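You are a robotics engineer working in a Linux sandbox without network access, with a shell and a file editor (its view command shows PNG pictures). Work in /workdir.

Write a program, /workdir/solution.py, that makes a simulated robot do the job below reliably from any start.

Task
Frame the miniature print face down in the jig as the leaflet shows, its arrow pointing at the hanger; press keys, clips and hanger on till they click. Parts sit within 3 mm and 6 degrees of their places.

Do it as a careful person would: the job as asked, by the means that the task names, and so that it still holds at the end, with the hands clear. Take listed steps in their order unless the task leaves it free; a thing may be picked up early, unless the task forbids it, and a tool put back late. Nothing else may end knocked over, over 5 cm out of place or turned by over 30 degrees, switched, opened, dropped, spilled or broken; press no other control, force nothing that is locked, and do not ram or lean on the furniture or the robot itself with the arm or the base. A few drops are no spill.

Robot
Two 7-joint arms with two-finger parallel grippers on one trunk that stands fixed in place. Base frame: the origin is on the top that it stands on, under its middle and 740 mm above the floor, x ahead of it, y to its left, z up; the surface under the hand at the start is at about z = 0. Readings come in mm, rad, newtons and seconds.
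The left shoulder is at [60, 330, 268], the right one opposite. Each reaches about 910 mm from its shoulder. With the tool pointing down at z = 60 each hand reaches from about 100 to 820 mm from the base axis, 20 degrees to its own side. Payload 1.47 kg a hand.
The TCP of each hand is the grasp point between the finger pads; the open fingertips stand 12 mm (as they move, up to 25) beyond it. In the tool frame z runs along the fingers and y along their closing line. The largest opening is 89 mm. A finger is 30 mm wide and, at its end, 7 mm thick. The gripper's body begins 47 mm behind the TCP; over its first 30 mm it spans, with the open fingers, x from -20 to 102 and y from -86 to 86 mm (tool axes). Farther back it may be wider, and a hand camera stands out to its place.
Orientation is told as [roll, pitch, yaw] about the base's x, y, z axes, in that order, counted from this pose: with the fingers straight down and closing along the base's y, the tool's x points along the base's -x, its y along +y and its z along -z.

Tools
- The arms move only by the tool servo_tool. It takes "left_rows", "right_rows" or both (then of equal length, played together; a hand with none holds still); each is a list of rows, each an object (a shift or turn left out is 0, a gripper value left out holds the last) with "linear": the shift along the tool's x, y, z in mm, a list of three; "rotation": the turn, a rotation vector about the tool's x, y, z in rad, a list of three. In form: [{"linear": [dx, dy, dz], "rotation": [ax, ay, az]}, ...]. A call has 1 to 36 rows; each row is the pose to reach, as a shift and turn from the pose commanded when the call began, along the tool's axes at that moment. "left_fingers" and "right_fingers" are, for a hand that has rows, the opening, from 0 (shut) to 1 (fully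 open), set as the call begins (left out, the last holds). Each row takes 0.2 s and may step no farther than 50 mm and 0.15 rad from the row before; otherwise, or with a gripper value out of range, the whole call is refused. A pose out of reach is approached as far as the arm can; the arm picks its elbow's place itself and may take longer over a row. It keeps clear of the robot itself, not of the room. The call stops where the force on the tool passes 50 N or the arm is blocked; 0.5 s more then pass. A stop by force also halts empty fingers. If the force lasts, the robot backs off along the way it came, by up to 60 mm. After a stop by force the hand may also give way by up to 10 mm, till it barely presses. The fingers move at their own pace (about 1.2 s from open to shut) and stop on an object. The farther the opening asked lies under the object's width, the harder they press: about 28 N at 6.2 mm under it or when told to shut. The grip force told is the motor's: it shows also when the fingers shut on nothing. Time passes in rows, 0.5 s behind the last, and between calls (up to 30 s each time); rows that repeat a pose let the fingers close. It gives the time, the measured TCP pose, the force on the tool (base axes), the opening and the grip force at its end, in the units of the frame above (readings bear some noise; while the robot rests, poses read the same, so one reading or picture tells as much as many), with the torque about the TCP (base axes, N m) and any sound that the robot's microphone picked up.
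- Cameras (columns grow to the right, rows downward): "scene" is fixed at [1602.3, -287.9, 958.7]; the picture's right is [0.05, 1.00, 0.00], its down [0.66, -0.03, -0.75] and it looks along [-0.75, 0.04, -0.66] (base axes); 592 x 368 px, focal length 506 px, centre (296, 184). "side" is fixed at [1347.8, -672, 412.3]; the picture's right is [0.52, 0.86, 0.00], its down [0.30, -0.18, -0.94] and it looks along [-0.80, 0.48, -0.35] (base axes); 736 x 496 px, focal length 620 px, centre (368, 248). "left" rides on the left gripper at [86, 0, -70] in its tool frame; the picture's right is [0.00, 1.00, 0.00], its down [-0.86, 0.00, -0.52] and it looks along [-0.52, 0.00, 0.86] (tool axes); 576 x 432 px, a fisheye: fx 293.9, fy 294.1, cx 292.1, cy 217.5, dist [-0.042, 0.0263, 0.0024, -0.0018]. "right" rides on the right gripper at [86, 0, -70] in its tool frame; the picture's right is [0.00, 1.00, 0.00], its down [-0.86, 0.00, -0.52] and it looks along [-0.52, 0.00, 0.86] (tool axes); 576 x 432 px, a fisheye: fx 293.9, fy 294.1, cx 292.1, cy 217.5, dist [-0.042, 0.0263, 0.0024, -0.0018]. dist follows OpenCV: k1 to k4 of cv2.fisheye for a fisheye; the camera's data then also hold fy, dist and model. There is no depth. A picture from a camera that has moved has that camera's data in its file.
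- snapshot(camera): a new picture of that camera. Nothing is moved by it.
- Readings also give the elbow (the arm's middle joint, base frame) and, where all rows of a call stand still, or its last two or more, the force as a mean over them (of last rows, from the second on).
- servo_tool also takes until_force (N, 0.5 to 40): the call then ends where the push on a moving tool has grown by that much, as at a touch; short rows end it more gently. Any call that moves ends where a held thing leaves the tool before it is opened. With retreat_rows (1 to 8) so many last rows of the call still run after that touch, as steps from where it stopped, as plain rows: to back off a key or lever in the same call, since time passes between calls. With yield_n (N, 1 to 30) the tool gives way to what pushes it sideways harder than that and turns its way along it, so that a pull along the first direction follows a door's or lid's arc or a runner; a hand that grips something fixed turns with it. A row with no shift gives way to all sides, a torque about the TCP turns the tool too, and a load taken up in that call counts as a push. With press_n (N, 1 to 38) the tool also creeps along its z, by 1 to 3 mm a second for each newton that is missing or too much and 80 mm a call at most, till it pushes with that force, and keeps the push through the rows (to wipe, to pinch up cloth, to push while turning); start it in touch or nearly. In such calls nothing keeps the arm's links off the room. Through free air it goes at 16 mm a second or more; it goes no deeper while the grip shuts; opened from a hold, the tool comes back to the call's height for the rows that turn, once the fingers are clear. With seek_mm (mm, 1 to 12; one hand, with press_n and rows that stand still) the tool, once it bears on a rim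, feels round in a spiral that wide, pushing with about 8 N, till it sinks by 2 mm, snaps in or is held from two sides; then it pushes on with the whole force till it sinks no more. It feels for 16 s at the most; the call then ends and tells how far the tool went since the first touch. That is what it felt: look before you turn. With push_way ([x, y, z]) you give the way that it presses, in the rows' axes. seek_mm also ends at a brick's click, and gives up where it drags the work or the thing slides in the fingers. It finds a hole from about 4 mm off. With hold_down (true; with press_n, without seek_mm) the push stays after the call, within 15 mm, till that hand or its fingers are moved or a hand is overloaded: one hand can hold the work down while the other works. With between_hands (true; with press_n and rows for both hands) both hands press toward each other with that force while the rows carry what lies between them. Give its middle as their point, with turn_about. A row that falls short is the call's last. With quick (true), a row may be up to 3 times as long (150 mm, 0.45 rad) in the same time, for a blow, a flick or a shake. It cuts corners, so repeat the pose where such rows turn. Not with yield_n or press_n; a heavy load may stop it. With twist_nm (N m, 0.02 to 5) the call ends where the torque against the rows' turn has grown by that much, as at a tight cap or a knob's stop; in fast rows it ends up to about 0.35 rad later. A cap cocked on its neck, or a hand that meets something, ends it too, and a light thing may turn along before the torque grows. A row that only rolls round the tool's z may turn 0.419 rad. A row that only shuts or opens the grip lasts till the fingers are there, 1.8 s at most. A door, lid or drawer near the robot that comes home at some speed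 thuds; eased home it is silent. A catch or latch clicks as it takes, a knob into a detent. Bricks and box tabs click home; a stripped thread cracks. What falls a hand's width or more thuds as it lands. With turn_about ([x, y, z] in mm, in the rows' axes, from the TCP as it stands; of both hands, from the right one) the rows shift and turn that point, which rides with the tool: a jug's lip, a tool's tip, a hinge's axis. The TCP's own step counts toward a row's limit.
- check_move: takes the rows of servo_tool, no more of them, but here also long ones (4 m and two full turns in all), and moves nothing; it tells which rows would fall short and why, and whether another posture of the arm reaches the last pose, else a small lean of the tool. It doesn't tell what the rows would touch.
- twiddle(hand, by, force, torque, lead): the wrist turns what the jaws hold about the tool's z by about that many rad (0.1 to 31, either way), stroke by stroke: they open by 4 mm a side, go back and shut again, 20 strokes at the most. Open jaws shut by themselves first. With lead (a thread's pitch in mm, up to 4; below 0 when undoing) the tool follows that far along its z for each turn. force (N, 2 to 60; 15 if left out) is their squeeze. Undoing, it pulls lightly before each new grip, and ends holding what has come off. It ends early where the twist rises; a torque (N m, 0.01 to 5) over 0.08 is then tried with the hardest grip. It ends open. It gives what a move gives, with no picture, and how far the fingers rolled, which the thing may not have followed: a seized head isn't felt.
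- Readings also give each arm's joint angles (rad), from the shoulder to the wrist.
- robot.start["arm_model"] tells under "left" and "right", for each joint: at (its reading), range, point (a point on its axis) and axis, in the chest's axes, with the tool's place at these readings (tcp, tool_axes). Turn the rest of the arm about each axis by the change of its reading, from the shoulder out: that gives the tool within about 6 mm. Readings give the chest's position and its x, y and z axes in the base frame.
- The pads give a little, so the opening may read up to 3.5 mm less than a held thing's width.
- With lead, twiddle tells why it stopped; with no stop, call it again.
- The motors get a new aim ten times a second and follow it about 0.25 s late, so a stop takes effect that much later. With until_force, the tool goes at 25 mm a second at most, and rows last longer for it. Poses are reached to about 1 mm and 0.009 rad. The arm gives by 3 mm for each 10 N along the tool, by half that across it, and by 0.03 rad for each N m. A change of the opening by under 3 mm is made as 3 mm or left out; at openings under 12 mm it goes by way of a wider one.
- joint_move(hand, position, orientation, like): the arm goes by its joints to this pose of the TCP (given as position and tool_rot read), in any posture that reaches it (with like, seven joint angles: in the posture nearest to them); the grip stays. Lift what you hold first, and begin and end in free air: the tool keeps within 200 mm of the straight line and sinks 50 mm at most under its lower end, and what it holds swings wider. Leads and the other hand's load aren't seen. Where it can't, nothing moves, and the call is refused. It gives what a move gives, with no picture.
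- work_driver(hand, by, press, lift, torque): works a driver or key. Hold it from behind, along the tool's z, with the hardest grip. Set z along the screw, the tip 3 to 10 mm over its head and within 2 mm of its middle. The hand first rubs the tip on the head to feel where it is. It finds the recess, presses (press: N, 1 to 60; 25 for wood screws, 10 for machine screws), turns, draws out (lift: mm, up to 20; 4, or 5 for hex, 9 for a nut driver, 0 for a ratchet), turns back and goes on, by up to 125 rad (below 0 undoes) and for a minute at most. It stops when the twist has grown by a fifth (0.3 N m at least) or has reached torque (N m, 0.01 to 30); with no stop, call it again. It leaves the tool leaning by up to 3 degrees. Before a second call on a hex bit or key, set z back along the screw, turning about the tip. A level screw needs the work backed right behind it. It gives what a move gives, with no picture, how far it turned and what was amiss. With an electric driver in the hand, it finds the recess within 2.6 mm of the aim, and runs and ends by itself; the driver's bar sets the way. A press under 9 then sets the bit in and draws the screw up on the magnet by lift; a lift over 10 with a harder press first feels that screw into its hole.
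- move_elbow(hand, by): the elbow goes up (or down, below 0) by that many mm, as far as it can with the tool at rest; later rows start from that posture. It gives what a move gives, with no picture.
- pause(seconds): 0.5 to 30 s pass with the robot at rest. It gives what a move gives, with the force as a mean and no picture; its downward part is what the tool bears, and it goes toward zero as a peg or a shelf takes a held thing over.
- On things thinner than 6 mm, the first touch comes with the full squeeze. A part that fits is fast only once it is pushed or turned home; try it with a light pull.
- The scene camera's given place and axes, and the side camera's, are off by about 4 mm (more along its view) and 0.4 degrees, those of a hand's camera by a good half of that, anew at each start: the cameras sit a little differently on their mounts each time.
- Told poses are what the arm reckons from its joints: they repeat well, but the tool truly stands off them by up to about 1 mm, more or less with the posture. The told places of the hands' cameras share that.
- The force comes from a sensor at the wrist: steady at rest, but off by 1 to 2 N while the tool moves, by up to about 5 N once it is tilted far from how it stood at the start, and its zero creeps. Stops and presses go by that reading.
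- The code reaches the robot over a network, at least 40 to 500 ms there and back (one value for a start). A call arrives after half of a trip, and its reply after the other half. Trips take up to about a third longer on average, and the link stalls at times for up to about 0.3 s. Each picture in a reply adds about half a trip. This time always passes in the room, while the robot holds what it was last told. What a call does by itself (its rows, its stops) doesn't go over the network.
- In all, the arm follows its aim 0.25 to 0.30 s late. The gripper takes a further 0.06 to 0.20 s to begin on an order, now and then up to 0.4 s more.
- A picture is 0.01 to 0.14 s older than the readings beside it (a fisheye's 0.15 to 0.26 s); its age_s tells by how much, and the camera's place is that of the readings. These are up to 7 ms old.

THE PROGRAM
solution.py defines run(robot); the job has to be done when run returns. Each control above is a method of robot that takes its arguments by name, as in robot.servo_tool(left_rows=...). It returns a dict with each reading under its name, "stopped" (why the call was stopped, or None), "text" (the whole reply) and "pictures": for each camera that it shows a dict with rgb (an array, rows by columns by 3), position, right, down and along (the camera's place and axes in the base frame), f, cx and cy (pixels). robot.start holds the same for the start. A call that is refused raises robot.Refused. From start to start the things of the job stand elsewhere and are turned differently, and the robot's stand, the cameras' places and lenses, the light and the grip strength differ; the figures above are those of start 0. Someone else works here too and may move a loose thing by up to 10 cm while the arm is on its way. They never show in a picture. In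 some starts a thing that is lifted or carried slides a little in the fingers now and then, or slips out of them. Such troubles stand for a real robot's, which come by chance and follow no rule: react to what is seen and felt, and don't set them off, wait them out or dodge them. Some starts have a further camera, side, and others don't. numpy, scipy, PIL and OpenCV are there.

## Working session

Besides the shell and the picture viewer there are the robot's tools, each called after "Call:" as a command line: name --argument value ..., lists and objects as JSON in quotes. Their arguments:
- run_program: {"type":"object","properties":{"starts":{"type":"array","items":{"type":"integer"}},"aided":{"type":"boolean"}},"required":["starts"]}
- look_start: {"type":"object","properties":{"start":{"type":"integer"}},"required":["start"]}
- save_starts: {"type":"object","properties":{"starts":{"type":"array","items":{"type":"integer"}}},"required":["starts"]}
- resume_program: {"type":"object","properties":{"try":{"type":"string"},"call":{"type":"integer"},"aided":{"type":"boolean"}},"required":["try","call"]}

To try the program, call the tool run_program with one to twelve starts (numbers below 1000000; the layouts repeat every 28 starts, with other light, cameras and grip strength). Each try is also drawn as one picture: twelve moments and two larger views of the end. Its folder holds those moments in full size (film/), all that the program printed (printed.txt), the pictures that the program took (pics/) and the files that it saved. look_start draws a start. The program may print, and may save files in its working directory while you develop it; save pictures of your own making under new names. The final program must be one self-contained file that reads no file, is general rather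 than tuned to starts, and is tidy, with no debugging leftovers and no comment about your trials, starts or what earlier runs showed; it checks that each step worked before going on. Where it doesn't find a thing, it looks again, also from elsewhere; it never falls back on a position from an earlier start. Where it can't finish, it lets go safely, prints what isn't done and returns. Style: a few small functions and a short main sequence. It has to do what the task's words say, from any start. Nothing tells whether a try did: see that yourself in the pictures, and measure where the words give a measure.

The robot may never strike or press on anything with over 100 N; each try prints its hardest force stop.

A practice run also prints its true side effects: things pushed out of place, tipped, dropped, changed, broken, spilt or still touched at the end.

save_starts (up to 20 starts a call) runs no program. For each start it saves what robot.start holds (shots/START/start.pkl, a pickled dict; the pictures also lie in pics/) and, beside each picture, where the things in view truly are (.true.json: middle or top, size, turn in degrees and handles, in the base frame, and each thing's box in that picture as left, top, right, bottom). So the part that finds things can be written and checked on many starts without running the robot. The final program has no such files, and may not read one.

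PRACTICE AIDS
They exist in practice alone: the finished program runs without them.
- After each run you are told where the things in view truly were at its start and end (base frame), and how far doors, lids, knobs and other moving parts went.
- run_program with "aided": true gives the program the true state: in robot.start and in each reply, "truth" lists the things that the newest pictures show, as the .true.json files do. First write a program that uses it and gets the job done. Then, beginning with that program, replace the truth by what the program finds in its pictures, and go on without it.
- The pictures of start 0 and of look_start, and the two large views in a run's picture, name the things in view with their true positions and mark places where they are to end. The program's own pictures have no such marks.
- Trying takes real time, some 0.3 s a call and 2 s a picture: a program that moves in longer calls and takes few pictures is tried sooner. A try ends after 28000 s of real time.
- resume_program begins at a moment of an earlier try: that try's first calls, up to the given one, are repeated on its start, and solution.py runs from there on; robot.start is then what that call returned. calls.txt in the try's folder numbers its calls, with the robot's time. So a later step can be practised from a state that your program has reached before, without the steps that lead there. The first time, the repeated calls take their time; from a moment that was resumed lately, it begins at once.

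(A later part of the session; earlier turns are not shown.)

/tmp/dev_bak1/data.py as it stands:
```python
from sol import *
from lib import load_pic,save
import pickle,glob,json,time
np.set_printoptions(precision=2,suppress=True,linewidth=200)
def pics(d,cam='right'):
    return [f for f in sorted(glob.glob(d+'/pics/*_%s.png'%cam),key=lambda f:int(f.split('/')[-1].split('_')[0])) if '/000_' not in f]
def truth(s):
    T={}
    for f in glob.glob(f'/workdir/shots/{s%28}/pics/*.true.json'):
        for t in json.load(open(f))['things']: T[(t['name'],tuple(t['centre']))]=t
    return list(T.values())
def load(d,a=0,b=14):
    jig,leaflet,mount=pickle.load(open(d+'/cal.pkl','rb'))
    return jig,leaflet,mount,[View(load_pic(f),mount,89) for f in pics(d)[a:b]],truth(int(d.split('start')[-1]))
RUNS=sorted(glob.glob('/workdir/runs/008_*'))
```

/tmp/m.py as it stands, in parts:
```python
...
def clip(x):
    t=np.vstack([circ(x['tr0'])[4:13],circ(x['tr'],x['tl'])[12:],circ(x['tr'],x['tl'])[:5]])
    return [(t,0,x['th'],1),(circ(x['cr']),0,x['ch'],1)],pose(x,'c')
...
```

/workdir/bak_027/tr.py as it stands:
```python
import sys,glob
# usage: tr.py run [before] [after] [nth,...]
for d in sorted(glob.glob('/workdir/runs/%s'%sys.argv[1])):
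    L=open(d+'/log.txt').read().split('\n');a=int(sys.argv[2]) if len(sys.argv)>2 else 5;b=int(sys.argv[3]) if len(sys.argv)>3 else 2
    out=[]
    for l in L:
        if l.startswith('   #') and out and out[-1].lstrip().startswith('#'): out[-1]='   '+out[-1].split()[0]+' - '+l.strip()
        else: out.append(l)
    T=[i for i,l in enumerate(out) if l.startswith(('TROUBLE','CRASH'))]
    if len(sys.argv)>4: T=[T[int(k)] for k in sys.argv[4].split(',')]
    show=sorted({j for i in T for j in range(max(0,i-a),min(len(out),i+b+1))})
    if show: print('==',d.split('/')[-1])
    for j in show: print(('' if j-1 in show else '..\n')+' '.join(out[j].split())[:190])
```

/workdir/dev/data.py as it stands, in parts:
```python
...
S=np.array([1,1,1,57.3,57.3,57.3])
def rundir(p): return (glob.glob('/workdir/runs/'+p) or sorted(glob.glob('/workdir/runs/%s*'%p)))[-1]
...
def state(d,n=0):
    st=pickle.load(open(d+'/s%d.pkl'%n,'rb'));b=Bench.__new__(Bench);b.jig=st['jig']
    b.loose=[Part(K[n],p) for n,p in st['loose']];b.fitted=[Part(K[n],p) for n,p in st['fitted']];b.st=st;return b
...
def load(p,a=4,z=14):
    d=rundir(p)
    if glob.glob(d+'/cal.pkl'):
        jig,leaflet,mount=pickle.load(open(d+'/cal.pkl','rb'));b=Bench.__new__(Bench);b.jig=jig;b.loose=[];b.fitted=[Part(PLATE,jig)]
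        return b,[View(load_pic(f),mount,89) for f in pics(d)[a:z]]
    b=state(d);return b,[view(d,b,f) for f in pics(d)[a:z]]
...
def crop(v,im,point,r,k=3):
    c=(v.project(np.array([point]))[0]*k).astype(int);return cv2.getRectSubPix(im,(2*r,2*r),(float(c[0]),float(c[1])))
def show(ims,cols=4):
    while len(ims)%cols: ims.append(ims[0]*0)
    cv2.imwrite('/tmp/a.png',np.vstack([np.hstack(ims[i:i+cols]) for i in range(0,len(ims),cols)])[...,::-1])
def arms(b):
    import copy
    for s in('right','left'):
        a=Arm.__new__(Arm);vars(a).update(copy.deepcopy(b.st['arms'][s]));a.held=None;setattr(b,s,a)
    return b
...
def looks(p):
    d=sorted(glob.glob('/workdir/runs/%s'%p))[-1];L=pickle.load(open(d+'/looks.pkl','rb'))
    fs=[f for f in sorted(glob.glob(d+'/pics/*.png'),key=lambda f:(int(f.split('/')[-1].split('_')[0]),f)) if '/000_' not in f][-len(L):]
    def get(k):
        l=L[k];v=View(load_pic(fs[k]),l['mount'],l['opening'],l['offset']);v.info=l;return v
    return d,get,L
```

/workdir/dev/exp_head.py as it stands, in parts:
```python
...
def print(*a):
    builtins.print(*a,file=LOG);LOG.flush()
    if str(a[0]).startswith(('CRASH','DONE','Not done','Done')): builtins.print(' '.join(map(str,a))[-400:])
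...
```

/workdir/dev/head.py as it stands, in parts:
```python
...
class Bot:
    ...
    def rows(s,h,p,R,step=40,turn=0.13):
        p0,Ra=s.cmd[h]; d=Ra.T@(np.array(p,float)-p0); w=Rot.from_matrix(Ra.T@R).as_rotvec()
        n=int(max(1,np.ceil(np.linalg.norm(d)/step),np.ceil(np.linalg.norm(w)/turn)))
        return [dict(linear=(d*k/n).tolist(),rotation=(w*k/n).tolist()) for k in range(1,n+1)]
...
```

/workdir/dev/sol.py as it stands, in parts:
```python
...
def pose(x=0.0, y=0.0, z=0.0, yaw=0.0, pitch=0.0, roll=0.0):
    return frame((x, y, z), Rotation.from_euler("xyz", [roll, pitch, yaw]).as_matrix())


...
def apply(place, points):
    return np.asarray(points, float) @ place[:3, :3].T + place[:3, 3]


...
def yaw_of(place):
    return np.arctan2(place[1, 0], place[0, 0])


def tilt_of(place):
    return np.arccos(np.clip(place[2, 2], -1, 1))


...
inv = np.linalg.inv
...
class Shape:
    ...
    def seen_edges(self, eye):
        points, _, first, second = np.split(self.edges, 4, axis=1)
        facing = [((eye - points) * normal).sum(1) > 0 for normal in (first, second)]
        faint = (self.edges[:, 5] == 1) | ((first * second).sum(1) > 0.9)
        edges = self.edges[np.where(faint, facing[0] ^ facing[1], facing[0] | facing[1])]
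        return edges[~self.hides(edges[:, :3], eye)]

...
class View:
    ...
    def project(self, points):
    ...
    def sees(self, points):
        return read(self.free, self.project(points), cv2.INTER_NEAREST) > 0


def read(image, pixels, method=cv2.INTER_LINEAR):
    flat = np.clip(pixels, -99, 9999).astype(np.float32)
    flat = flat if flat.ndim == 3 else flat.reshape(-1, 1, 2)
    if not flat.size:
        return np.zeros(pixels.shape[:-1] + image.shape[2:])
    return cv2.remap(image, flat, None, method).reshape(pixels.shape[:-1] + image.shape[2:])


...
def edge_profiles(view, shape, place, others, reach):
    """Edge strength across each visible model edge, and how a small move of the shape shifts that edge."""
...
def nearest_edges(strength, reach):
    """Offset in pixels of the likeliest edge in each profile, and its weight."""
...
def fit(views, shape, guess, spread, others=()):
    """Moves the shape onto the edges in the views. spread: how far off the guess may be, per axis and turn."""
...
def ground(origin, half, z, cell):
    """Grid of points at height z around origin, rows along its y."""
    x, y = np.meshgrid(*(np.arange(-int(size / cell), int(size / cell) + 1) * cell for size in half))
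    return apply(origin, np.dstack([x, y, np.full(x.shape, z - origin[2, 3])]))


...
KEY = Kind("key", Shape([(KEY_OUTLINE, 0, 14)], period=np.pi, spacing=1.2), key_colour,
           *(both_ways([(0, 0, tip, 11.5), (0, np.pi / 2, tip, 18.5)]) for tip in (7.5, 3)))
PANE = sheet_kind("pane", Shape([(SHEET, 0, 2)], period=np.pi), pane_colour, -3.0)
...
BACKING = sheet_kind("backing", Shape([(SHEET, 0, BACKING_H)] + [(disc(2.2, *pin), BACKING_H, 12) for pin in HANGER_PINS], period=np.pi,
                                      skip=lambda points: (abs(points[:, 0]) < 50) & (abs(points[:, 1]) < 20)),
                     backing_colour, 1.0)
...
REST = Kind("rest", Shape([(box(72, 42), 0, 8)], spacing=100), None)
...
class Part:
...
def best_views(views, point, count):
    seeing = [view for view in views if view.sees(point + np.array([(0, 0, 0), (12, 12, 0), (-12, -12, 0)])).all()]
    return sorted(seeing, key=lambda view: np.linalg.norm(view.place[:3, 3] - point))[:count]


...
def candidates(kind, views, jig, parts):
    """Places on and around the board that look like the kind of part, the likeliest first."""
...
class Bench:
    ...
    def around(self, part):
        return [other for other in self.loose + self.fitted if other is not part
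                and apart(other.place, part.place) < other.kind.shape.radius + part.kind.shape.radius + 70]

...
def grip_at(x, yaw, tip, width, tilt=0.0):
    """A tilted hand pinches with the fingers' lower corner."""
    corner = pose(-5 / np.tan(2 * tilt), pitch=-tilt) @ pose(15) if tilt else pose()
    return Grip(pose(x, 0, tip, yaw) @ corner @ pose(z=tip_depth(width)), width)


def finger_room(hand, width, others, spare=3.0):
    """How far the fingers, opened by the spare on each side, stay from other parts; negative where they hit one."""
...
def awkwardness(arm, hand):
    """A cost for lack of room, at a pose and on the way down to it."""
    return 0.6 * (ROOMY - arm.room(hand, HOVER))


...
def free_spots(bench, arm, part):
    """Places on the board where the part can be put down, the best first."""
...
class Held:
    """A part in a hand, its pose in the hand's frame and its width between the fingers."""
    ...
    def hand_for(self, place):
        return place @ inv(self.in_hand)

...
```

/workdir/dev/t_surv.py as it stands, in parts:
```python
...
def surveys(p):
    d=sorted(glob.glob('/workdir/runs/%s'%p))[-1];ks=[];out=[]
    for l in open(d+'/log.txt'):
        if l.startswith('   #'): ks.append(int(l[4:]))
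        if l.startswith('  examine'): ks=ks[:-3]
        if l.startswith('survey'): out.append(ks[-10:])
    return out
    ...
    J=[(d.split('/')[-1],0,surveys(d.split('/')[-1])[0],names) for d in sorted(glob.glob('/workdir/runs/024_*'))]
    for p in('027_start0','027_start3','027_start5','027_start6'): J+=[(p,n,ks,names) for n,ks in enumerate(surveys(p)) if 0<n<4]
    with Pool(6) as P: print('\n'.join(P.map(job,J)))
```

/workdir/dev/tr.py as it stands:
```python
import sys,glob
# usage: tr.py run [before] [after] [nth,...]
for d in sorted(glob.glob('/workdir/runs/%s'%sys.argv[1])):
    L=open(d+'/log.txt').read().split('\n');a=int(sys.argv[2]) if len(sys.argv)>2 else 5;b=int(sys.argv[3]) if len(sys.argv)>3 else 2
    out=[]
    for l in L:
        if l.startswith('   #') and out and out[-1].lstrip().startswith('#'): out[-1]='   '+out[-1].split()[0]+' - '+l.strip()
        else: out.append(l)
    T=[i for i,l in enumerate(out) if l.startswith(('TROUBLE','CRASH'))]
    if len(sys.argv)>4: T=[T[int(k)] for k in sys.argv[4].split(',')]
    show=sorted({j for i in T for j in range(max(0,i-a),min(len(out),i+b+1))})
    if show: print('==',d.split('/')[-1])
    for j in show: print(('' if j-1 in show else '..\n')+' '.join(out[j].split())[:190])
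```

View /tmp/a.png

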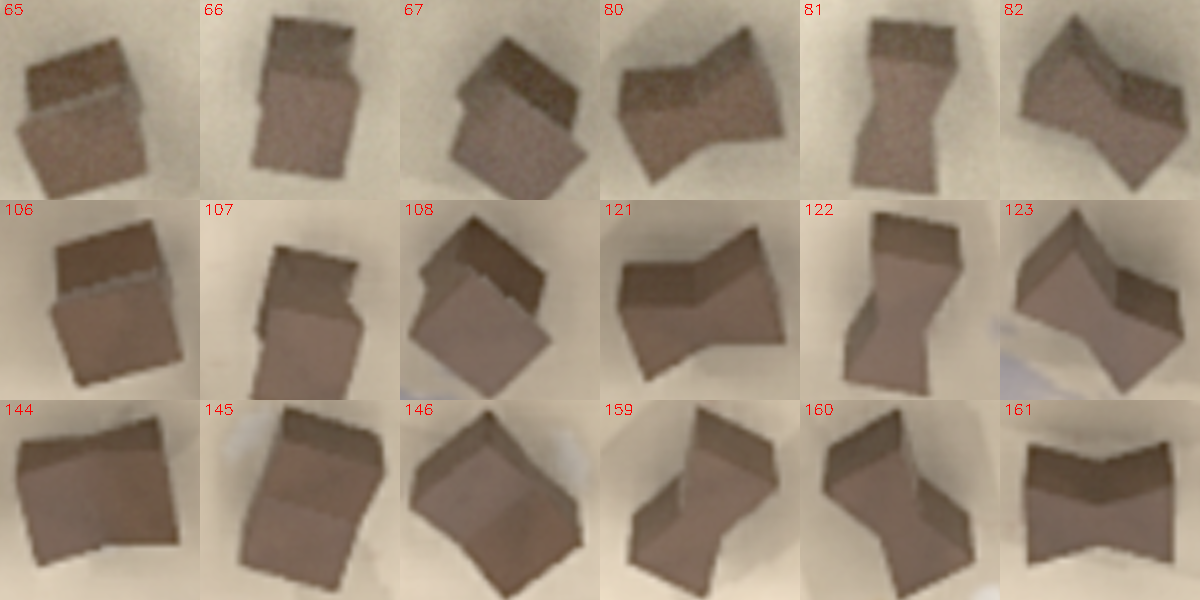

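```bash
cd /workdir/dev && grep -h -A3 'butterfly' ../shots/0/pics/000_scene.true.json | head -0; python3 - <<'E'
import json,glob
t=json.load(open(sorted(glob.glob('/workdir/shots/0/pics/*scene.true.json'))[0]))
print([x for x in t['things'] if 'key' in x['name']][:1])
E
cat > t.py <<'E'
from data import *
from scipy.optimize import least_squares
def meas(vs,place,shape=KEY.shape):
    f=fit(vs,shape,place,(2,2,1,0,0,.1));place=f.place;rows=[]
    for v in vs:
        e=shape.seen_edges(apply(inv(place),v.place[:3,3]));e=e[v.sees(apply(place,e[:,:3]))]
        st,sl=edge_profiles(v,shape,place,(),2.5);o,w=nearest_edges(st,2.5)
        out=(sl[:,:3]*e[:,6:9]).sum(1)
        top=e[:,2]>13.9;bot=e[:,2]<.1;end=abs(e[:,6])>.9
        rows.append(np.c_[sl[:,[0,1,5]],out*top*end,out*top*~end,out*bot*end,out*bot*~end,o,w])
    r=np.vstack(rows);w=np.sqrt(r[:,-1]);x=np.linalg.lstsq(r[:,:-2]*w[:,None],r[:,-2]*w,rcond=None)[0]
    return f.support,x[3:]
for run,ks,pt in (('028_start13',(80,81,82),(581,-92.9)),('028_start4',(121,122,123),(613,-125)),('028_start4',(159,160,161),(667,-359.4)),('027_start0',(64,65,66),(494.9,-38.4))):
    d,get,L=looks(run);vs=[get(k) for k in ks]
    p=max((fit(vs,KEY.shape,pose(*pt,9,y),(7,7,1,0,0,.25)) for y in np.arange(0,3.14,.45)),key=lambda f:f.support).place
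    print(run,meas(vs,p))
E
python3 t.py; grep -h -A1 'pick key' ../runs/028_start13/log.txt ../runs/028_start4/log.txt ../runs/028_start1/log.txt| grep grip | cut -c1-20 | tr '\n' ' '
```

```text
[{'name': 'butterfly key', 'centre': [588.0, -131.0, 16.0], 'size': [22.0, 22.0, 14.0], 'yaw': 119.0, 'tilt': 0, 'foot_top_z': [9.0, 23.0], 'box': [332, 190, 338, 198]}]
028_start13 (np.float32(0.7850613), array([ 0.17,  0.17, -0.29, -0.02]))
028_start4 (np.float32(0.96116126), array([ 0.25,  0.05,  0.01, -0.1 ]))
028_start4 (np.float32(0.9318995), array([ 0.02,  0.15,  0.06, -0.18]))
027_start0 (np.float32(0.94295096), array([ 0.07,  0.16,  0.04, -0.06]))
  grip 12.0 27.3 [-0   grip 12.0 20.2 [ 0   grip 12.0 20.0 [ 0   grip 12.0 16.4 [-0   grip 12.0 28.1 [ 0   grip 12.0 28.3 [-0   grip 11.9 23.9 [ 0   grip 11.9 23.7 [ 0   grip 11.9 24.0 [-0   grip 18.8 20.0 [ 0   grip 11.9 24.0 [0.   grip 11.6 20.5 [ 0   grip 11.9 27.6 [ 0   grip 12.0 21.0 [ 0   grip 12.0 17.3 [-0   grip 12.0 21.0 [-0   grip 12.0 19.7 [-0   grip 12.0 28.0 [ 0 
```

```bash
cd /workdir/dev && cat > t.py <<'E'
from data import *
ims=[]
for run in ('028_start13','028_start4','028_start1'):
    d,get,L=looks(run);ks=[k for k,l in enumerate(L) if l['kind']=='key' and l['opening']<13 and L[k-1]['kind'] is None][:6]
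    for k in ks:
        v=get(k);p=v.hand@v.info['in_hand']
        g=ground(p,(12,8),0,.08);g=apply(p,np.dstack([apply(inv(p),g)[...,:2],np.full(g.shape[:2],14.)]))
        c=read(v.rgb,v.project(g),cv2.INTER_CUBIC);m=np.median(c[70:130,40:260].reshape(-1,3),0)
        c=np.uint8(np.clip(128+(c-m)*7,0,255)).transpose(1,0,2).copy();cv2.putText(c,run[9:]+'#%d'%k,(3,14),0,.5,(255,0,0),1);ims.append(c)
show(ims,6)
E
python3 t.py
```

```text
(no output)
```

View /tmp/a.png

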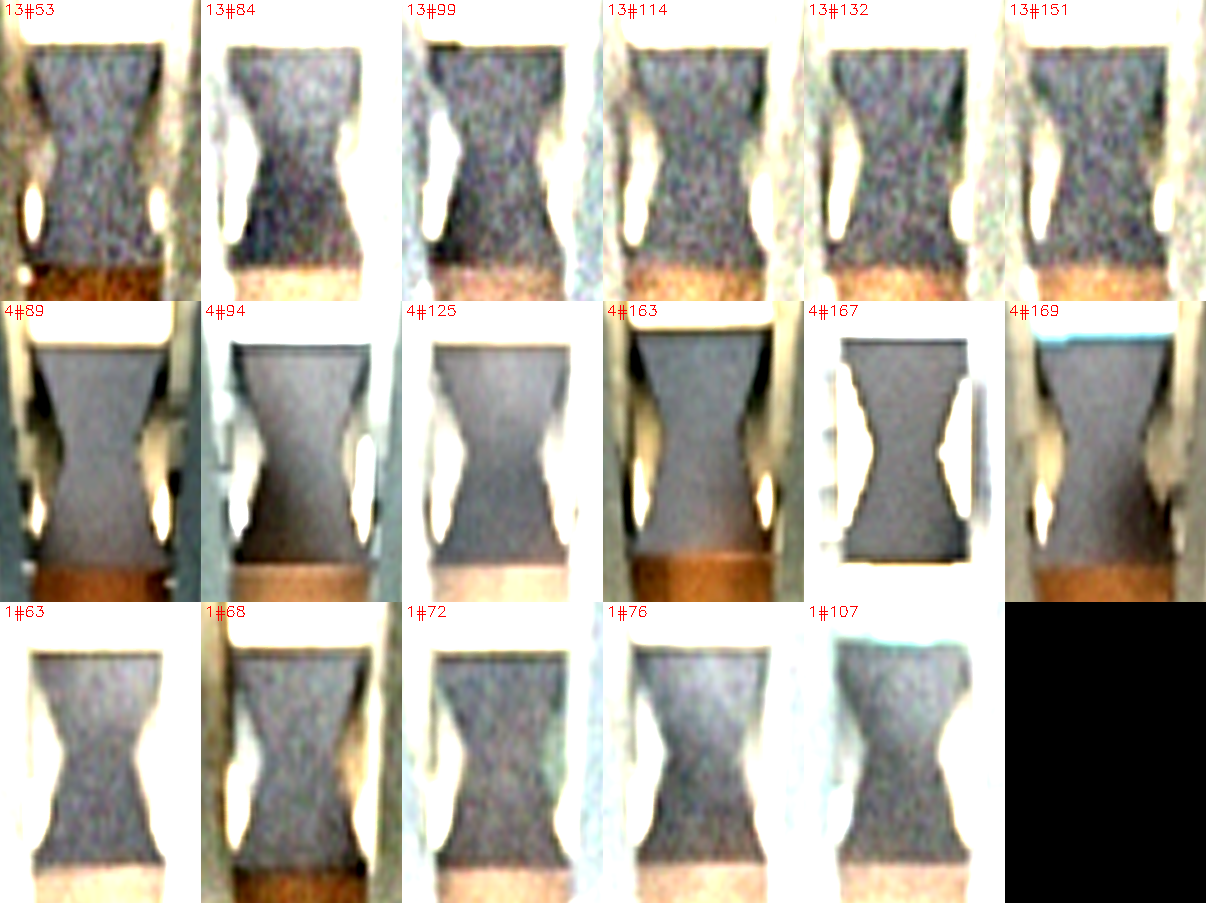

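```bash
cd /workdir/dev && python3 tr.py 028_start4 9 9 5 | cut -c1-150; cat > t.py <<'E'
from data import *
d,get,L=looks('028_start4')
for k in list(range(130,135))+[147,148]:
    v=get(k);print(k,L[k]['kind'],L[k]['call'],v.hand[:3,3],round(yaw_of(v.hand)*57.3),round(tilt_of(v.hand),2))
E
python3 t.py; sed -n '557,563p' ../runs/028_start4/calls.txt
```

```text
== 028_start4
..
!! ['heard: snap']
press 14 [ 508.9 -345.3 65.4] [ 0.3 0.1 13.1]
STEP 6 key call 548
#131
pick key support 0.89 [-0.55 0.08 0.16 0. ] cost 1.6 tilt 0.5 width 18 twist -0.869
grip 18.8 20.0 [ 0.22 -0.52 -0.03] twist -0.794
#132
held 1.00 [-0.09 0.05 -0.11 0.54 -0.01 0.03] 0.98 [-0.08 0.44 -1.43 0.46 -0.01 0.03]
!! ['heard: thud']
TROUBLE the right arm was stopped on its way 561
#133 - #146
examine [ 651.87 -360.61 9. ] key:0.46 fallen key:0.81 fallen key:0.40
survey backing:0.64 mat:0.74 face-up :0.33 hanger:0.72 clip:0.54 clip:0.49 clip:0.47 clip:0.46 key:0.61 fallen k:0.81 block:0.68 block:0.59 block:0.42
#147
pick fallen key support 0.89 [-0.37 0.16 0.06 -0.01] cost 0.8 tilt 0.0 width 18 twist -0.038
grip 18.8 21.7 [0.09 0.15 0.02] twist -0.045
#148
held 0.65 [-0.24 -0.19 -0.19 -0. -0.84 0.05] 0.62 [-0.32 0.07 -0.6 0. -2.94 0.03]
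refused 2 [ 0. 0.48 -0.07 1.66 0.04 1. 2.87] [-0.39 0.56 0. 1.83 1.33 1.16 -2.32]
130 key 537 [ 508.86 -345.23   78.73] 0 0.01
131 None 553 [ 812.86 -308.35   91.76] 11 0.5
132 key 558 [ 813.32 -308.61   91.96] 11 0.5
133 key 562 [ 666.54 -356.16   61.57] 11 0.51
134 None 570 [ 456.16 -247.62  158.35] -79 0.39
147 None 613 [ 646.53 -361.98   85.55] -168 0.0
148 fallen key 618 [ 646.66 -361.21   85.44] -169 0.0
557 894.5 s servo_tool
558 894.6 s snapshot
559 895.8 s servo_tool
560 897.7 s joint_move
561 898.9 s servo_tool
562 899.0 s snapshot
563 899.8 s servo_tool
```

```bash
cd /workdir/dev && cat > t.py <<'E'
from data import *
from t_surv import surveys
ims=[]
for run,n,pt in (('028_start9',1,(567,-220,38)),('028_start11',1,(466,-316,48)),('028_start8',2,(495,-169,28)),('028_start2',3,(416,-177,26))):
    d,get,L=looks(run);ks=surveys(run)[n];vs=best_views([get(k) for k in ks],np.array(pt,float),2)
    for v in vs: ims.append(crop(v,cv2.resize(np.uint8(v.rgb),None,fx=1.5,fy=1.5),pt,150,1.5))
show(ims,4)
E
python3 t.py
```

```text
(no output)
```

View /tmp/a.png

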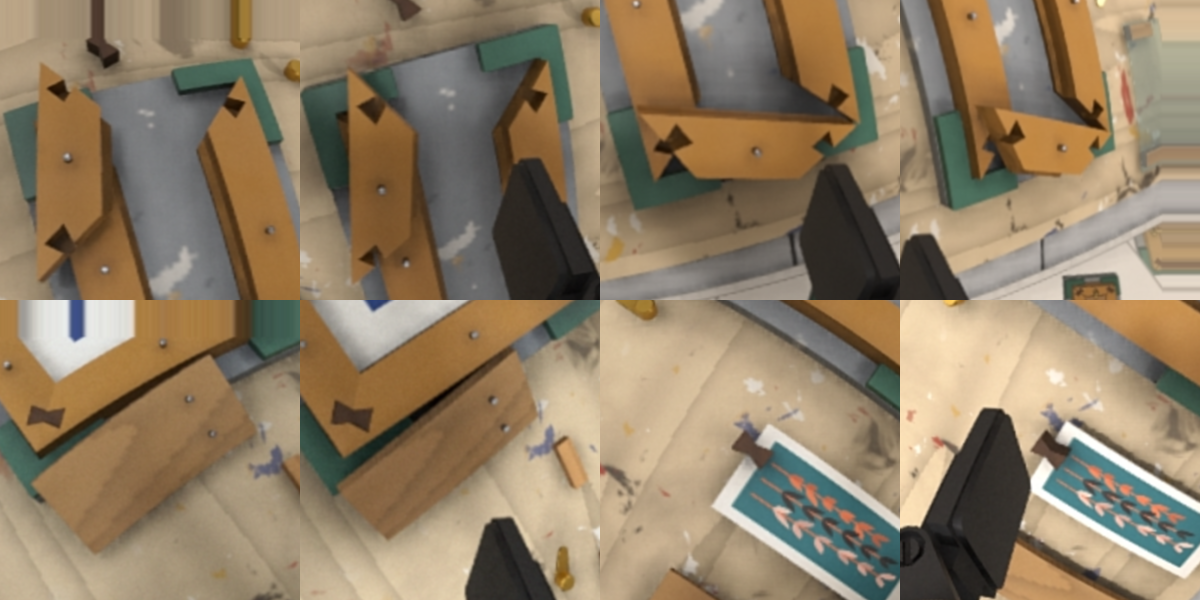

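```bash
cd /workdir/dev && grep -E '^(survey|STEP|FAULT|TROUBLE|  put down)' ../runs/028_start4/log.txt | sed 's/clip:[0-9.]* //g; s/key:[0-9.]* //g; s/block:[0-9.]* *//g' | cut -c1-130 | sed -n '1,42p'; python3 tr.py 028_start7 5 0 1,2 | cut -c1-200; cat > t.py <<'E'
from data import *
from t_surv import surveys
ims=[]
d,get,L=looks('028_start4');S=surveys('028_start4');b=state(d,8)
for ks in S[4:]:
    vs=[get(k) for k in ks];print([(round(p.score,2),p.place[:3,3].round().tolist()) for p in candidates(PANE,vs,b.jig,b.fitted)][:2])
for n in (5,6):
    for v in best_views([get(k) for k in S[n]],np.array((535,-410,10.)),2): ims.append(crop(v,cv2.resize(np.uint8(v.rgb),None,fx=1.5,fy=1.5),(535,-410,10),150,1.5))
show(ims,4)
E
python3 t.py
```

```text
survey long rai:0.70 long rai:0.67 short ra:0.65 short ra:0.63 backing:0.61 mat:0.71 face-up :0.33 pane:0.50 hanger:0.70 
STEP 0 long rail call 45
STEP 1 long rail call 73
STEP 2 short rail call 99
TROUBLE the short rail is not in the fingers 107
survey short ra:0.67 short ra:0.62 backing:0.63 mat:0.76 face-up :0.31 pane:0.50 hanger:0.37 
STEP 3 short rail call 168
TROUBLE the short rail is not in the fingers 181
survey short ra:0.71 backing:0.64 mat:0.74 face-up :0.30 pane:0.52 hanger:0.72 
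  put down [  31. -195.] 0.3451135594464674
TROUBLE the short rail is not in the fingers 242
survey short ra:0.63 backing:0.62 mat:0.73 face-up :0.36 pane:0.51 hanger:0.72 
FAULT transit short rail [ -13. -115.   65.]
TROUBLE dropped 292
survey short ra:0.50 backing:0.60 mat:0.73 face-up :0.34 hanger:0.62 
STEP 4 key call 360
STEP 5 key call 390
FAULT topple key [145.  18.  34.]
TROUBLE dropped 404
survey backing:0.58 mat:0.73 face-up :0.34 hanger:0.66 fallen k:0.76 
survey backing:0.62 mat:0.75 face-up :0.31 hanger:0.63 
STEP 6 key call 548
TROUBLE the right arm was stopped on its way 561
survey backing:0.64 mat:0.74 face-up :0.33 hanger:0.72 fallen k:0.81 
survey backing:0.65 mat:0.74 face-up :0.36 hanger:0.73 
STEP 7 key call 696
  put down [ -74. -165.] 10.412796731455622
STEP 8 pane call 746
  put down [ 31. 285.] -0.1299894594873514
survey backing:0.69 mat:0.75 face-up :0.35 hanger:0.65 
  put down [  91. -165.] -0.5614949319015388
survey backing:0.66 mat:0.74 face-up :0.51 hanger:0.69 
  put down [151.  90.] -0.4102742451956871
survey backing:0.71 mat:0.76 face-up :0.50 hanger:0.60 
  put down [ -74. -150.] 1.4363744123815998
survey backing:0.73 mat:0.77 face-up :0.50 hanger:0.72 
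TROUBLE no pane can be got at 934
survey backing:0.76 mat:0.75 face-up :0.51 hanger:0.66 
  put down [106. 300.] -0.33219139218907756
survey backing:0.75 mat:0.75 face-up :0.41 hanger:0.65 
TROUBLE the backing is not in the fingers 1025
survey backing:0.78 mat:0.72 face-up :0.52 hanger:0.75 
== 028_start7
..
rail 0.88387454 [-0.42 -0.34 0.13 0. 0. 0. ]
#46 - #48
examine [ 806.27 -440.11 9. ] hanger:0.51 fallen hanger:0.40 fallen hanger:0.57
#49 - #51
examine [ 819.58 -452.01 9. ] hanger:0.42 fallen hanger:0.38 fallen hanger:0.40
TROUBLE no clear way for the right arm 205
..
rail 0.9174253 [-0.23 -0.39 0.18 0.01 0. 0. ]
rail 0.9356883 [ 0.12 -0.54 -0.14 0. 0. 0. ]
rail 0.8572383 [-0.42 -0.32 0.15 0. 0. 0. ]
#63 - #65
examine [375.13 74.29 9. ] hanger:0.77 fallen hanger:0.41 fallen hanger:0.46
TROUBLE no clear way for the right arm 252
[(np.float32(0.24), [535.0, -410.0, 9.0]), (np.float32(0.05), [492.0, -435.0, 9.0])]
[(np.float32(0.23), [535.0, -410.0, 9.0]), (np.float32(0.1), [378.0, -388.0, 22.0])]
[(np.float32(0.21), [535.0, -410.0, 9.0]), (np.float32(0.04), [493.0, -435.0, 9.0])]
[(np.float32(0.23), [535.0, -410.0, 9.0]), (np.float32(0.09), [374.0, -386.0, 19.0])]
[(np.float32(0.2), [535.0, -410.0, 9.0]), (np.float32(0.04), [492.0, -435.0, 9.0])]
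[(np.float32(0.21), [535.0, -410.0, 9.0]), (np.float32(0.04), [492.0, -435.0, 9.0])]
[(np.float32(0.23), [535.0, -410.0, 9.0]), (np.float32(0.1), [378.0, -388.0, 22.0])]
[(np.float32(0.21), [535.0, -410.0, 9.0]), (np.float32(0.09), [383.0, -374.0, 19.0])]
[(np.float32(0.11), [535.0, -410.0, 9.0]), (np.float32(0.06), [531.0, -446.0, 12.0])]
[(np.float32(0.12), [530.0, -447.0, 9.0]), (np.float32(0.04), [490.0, -400.0, 19.0])]
[(np.float32(0.21), [535.0, -410.0, 9.0]), (np.float32(0.09), [533.0, 36.0, 17.0])]
[(np.float32(0.24), [535.0, -410.0, 9.0]), (np.float32(0.05), [492.0, -435.0, 9.0])]
```

View /tmp/a.png

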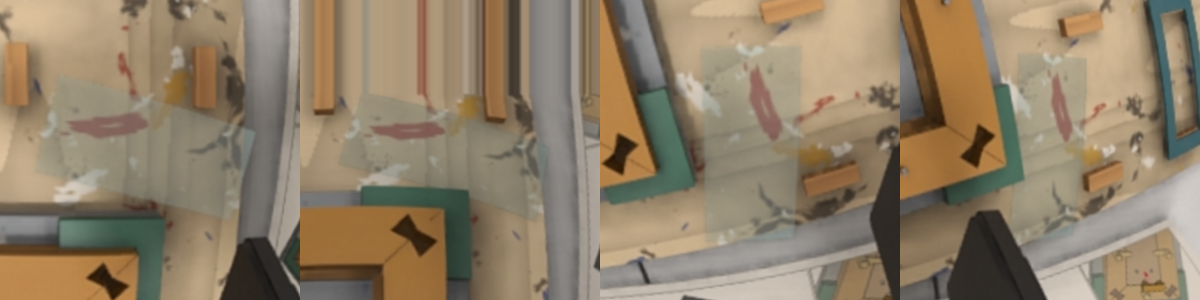

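```bash
cd /workdir/dev
cat > t.py <<'E'
from data import *
from t_surv import surveys
d,get,L=looks('028_start4');S=surveys('028_start4');b=arms(state(d,8));b.rests=[]
for ks in S[4:7]:
    vs=[get(k) for k in ks];p=candidates(PANE,vs,b.jig,b.fitted)[0];print(p.score,fit(best_views(vs,p.place[:3,3],4),PANE.shape,p.place,(1,1,1,0,0,.01)).support)
for x in (-38,-25,0,25,38):
    print(x,[finger_room(p.place@grip_at(x,y,.7,55,.25).hand,55,b.around(p)) for y in (0,np.pi)])
for run in ('028_start11','028_start2','028_start4'):
    b=arms(state(rundir(run),99));b.rests=[Part(REST,p) for n,p in b.st['rests']];a=b.right;a.goal=a.hand
    part=Part(BACKING,pose(*a.hand[:2,3],9,yaw_of(a.hand)));held=Held(a,part,inv(grip_at(0,0,1,55).hand),55)
    sp=free_spots(b,a,part);print(run,len(b.rests),len(sp))
    print([(round(awkwardness(a,held.hand_for(s))),finger_room(held.hand_for(s),55,b.loose+b.fitted)) for s in sp[:12]])
E
python3 t.py
```

```text
0.23888873 0.62134784
0.23276591 0.61378634
0.20741703 0.5805525
-38 [-1.5, -1.5]
-25 [-1.5, -1.5]
0 [-1.5, -1.5]
25 [-1.5, -1.5]
38 [-1.5, -1.5]
028_start11 3 120
[(14, 6), (14, 6), (15, 6), (13, 6), (16, 6), (13, 6), (16, 6), (15, 6), (13, 6), (13, 6), (11, 6), (17, 6)]
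028_start2 5 120
[(9, 6), (6, 6), (9, 6), (8, 6), (10, 6), (7, 6), (12, 6), (11, 6), (12, 6), (13, 6), (12, 6), (11, 6)]
028_start4 7 108
[(15, 6), (17, 6), (615, 6), (615, 6), (615, 6), (615, 6), (615, 6), (615, 6), (615, 6), (615, 6), (615, 6), (615, 6)]
```

```bash
cd /workdir; ls; ls dev; wc -l dev/p[0-9]_*.py
```

```text
bak_027
dev
pics
runs
shots
solution.py
start0
coarse.pkl
data.py
e_clip.py
e_flat.py
e_jm.py
e_steps.py
e_topple.py
ed.py
exp_head.py
fingers0.py
fit0.py
head.py
kin0.py
lib.py
looks.py
mk.sh
mkexp.py
p1_geom.py
p2_view.py
p3_find.py
p4_arm.py
p5_survey.py
p6_parts.py
p7_bench.py
p8_steps.py
p9_main.py
sheet.py
sol.py
st.py
t.py
t_arm.py
t_coarse.py
t_far.py
t_find.py
t_links.py
t_rail.py
t_surv.py
t_survey.py
tr.py
x24.pkl
  198 dev/p1_geom.py
  143 dev/p2_view.py
   93 dev/p3_find.py
  199 dev/p4_arm.py
   34 dev/p5_survey.py
  256 dev/p6_parts.py
  385 dev/p7_bench.py
  244 dev/p8_steps.py
   79 dev/p9_main.py
 1631 total
```

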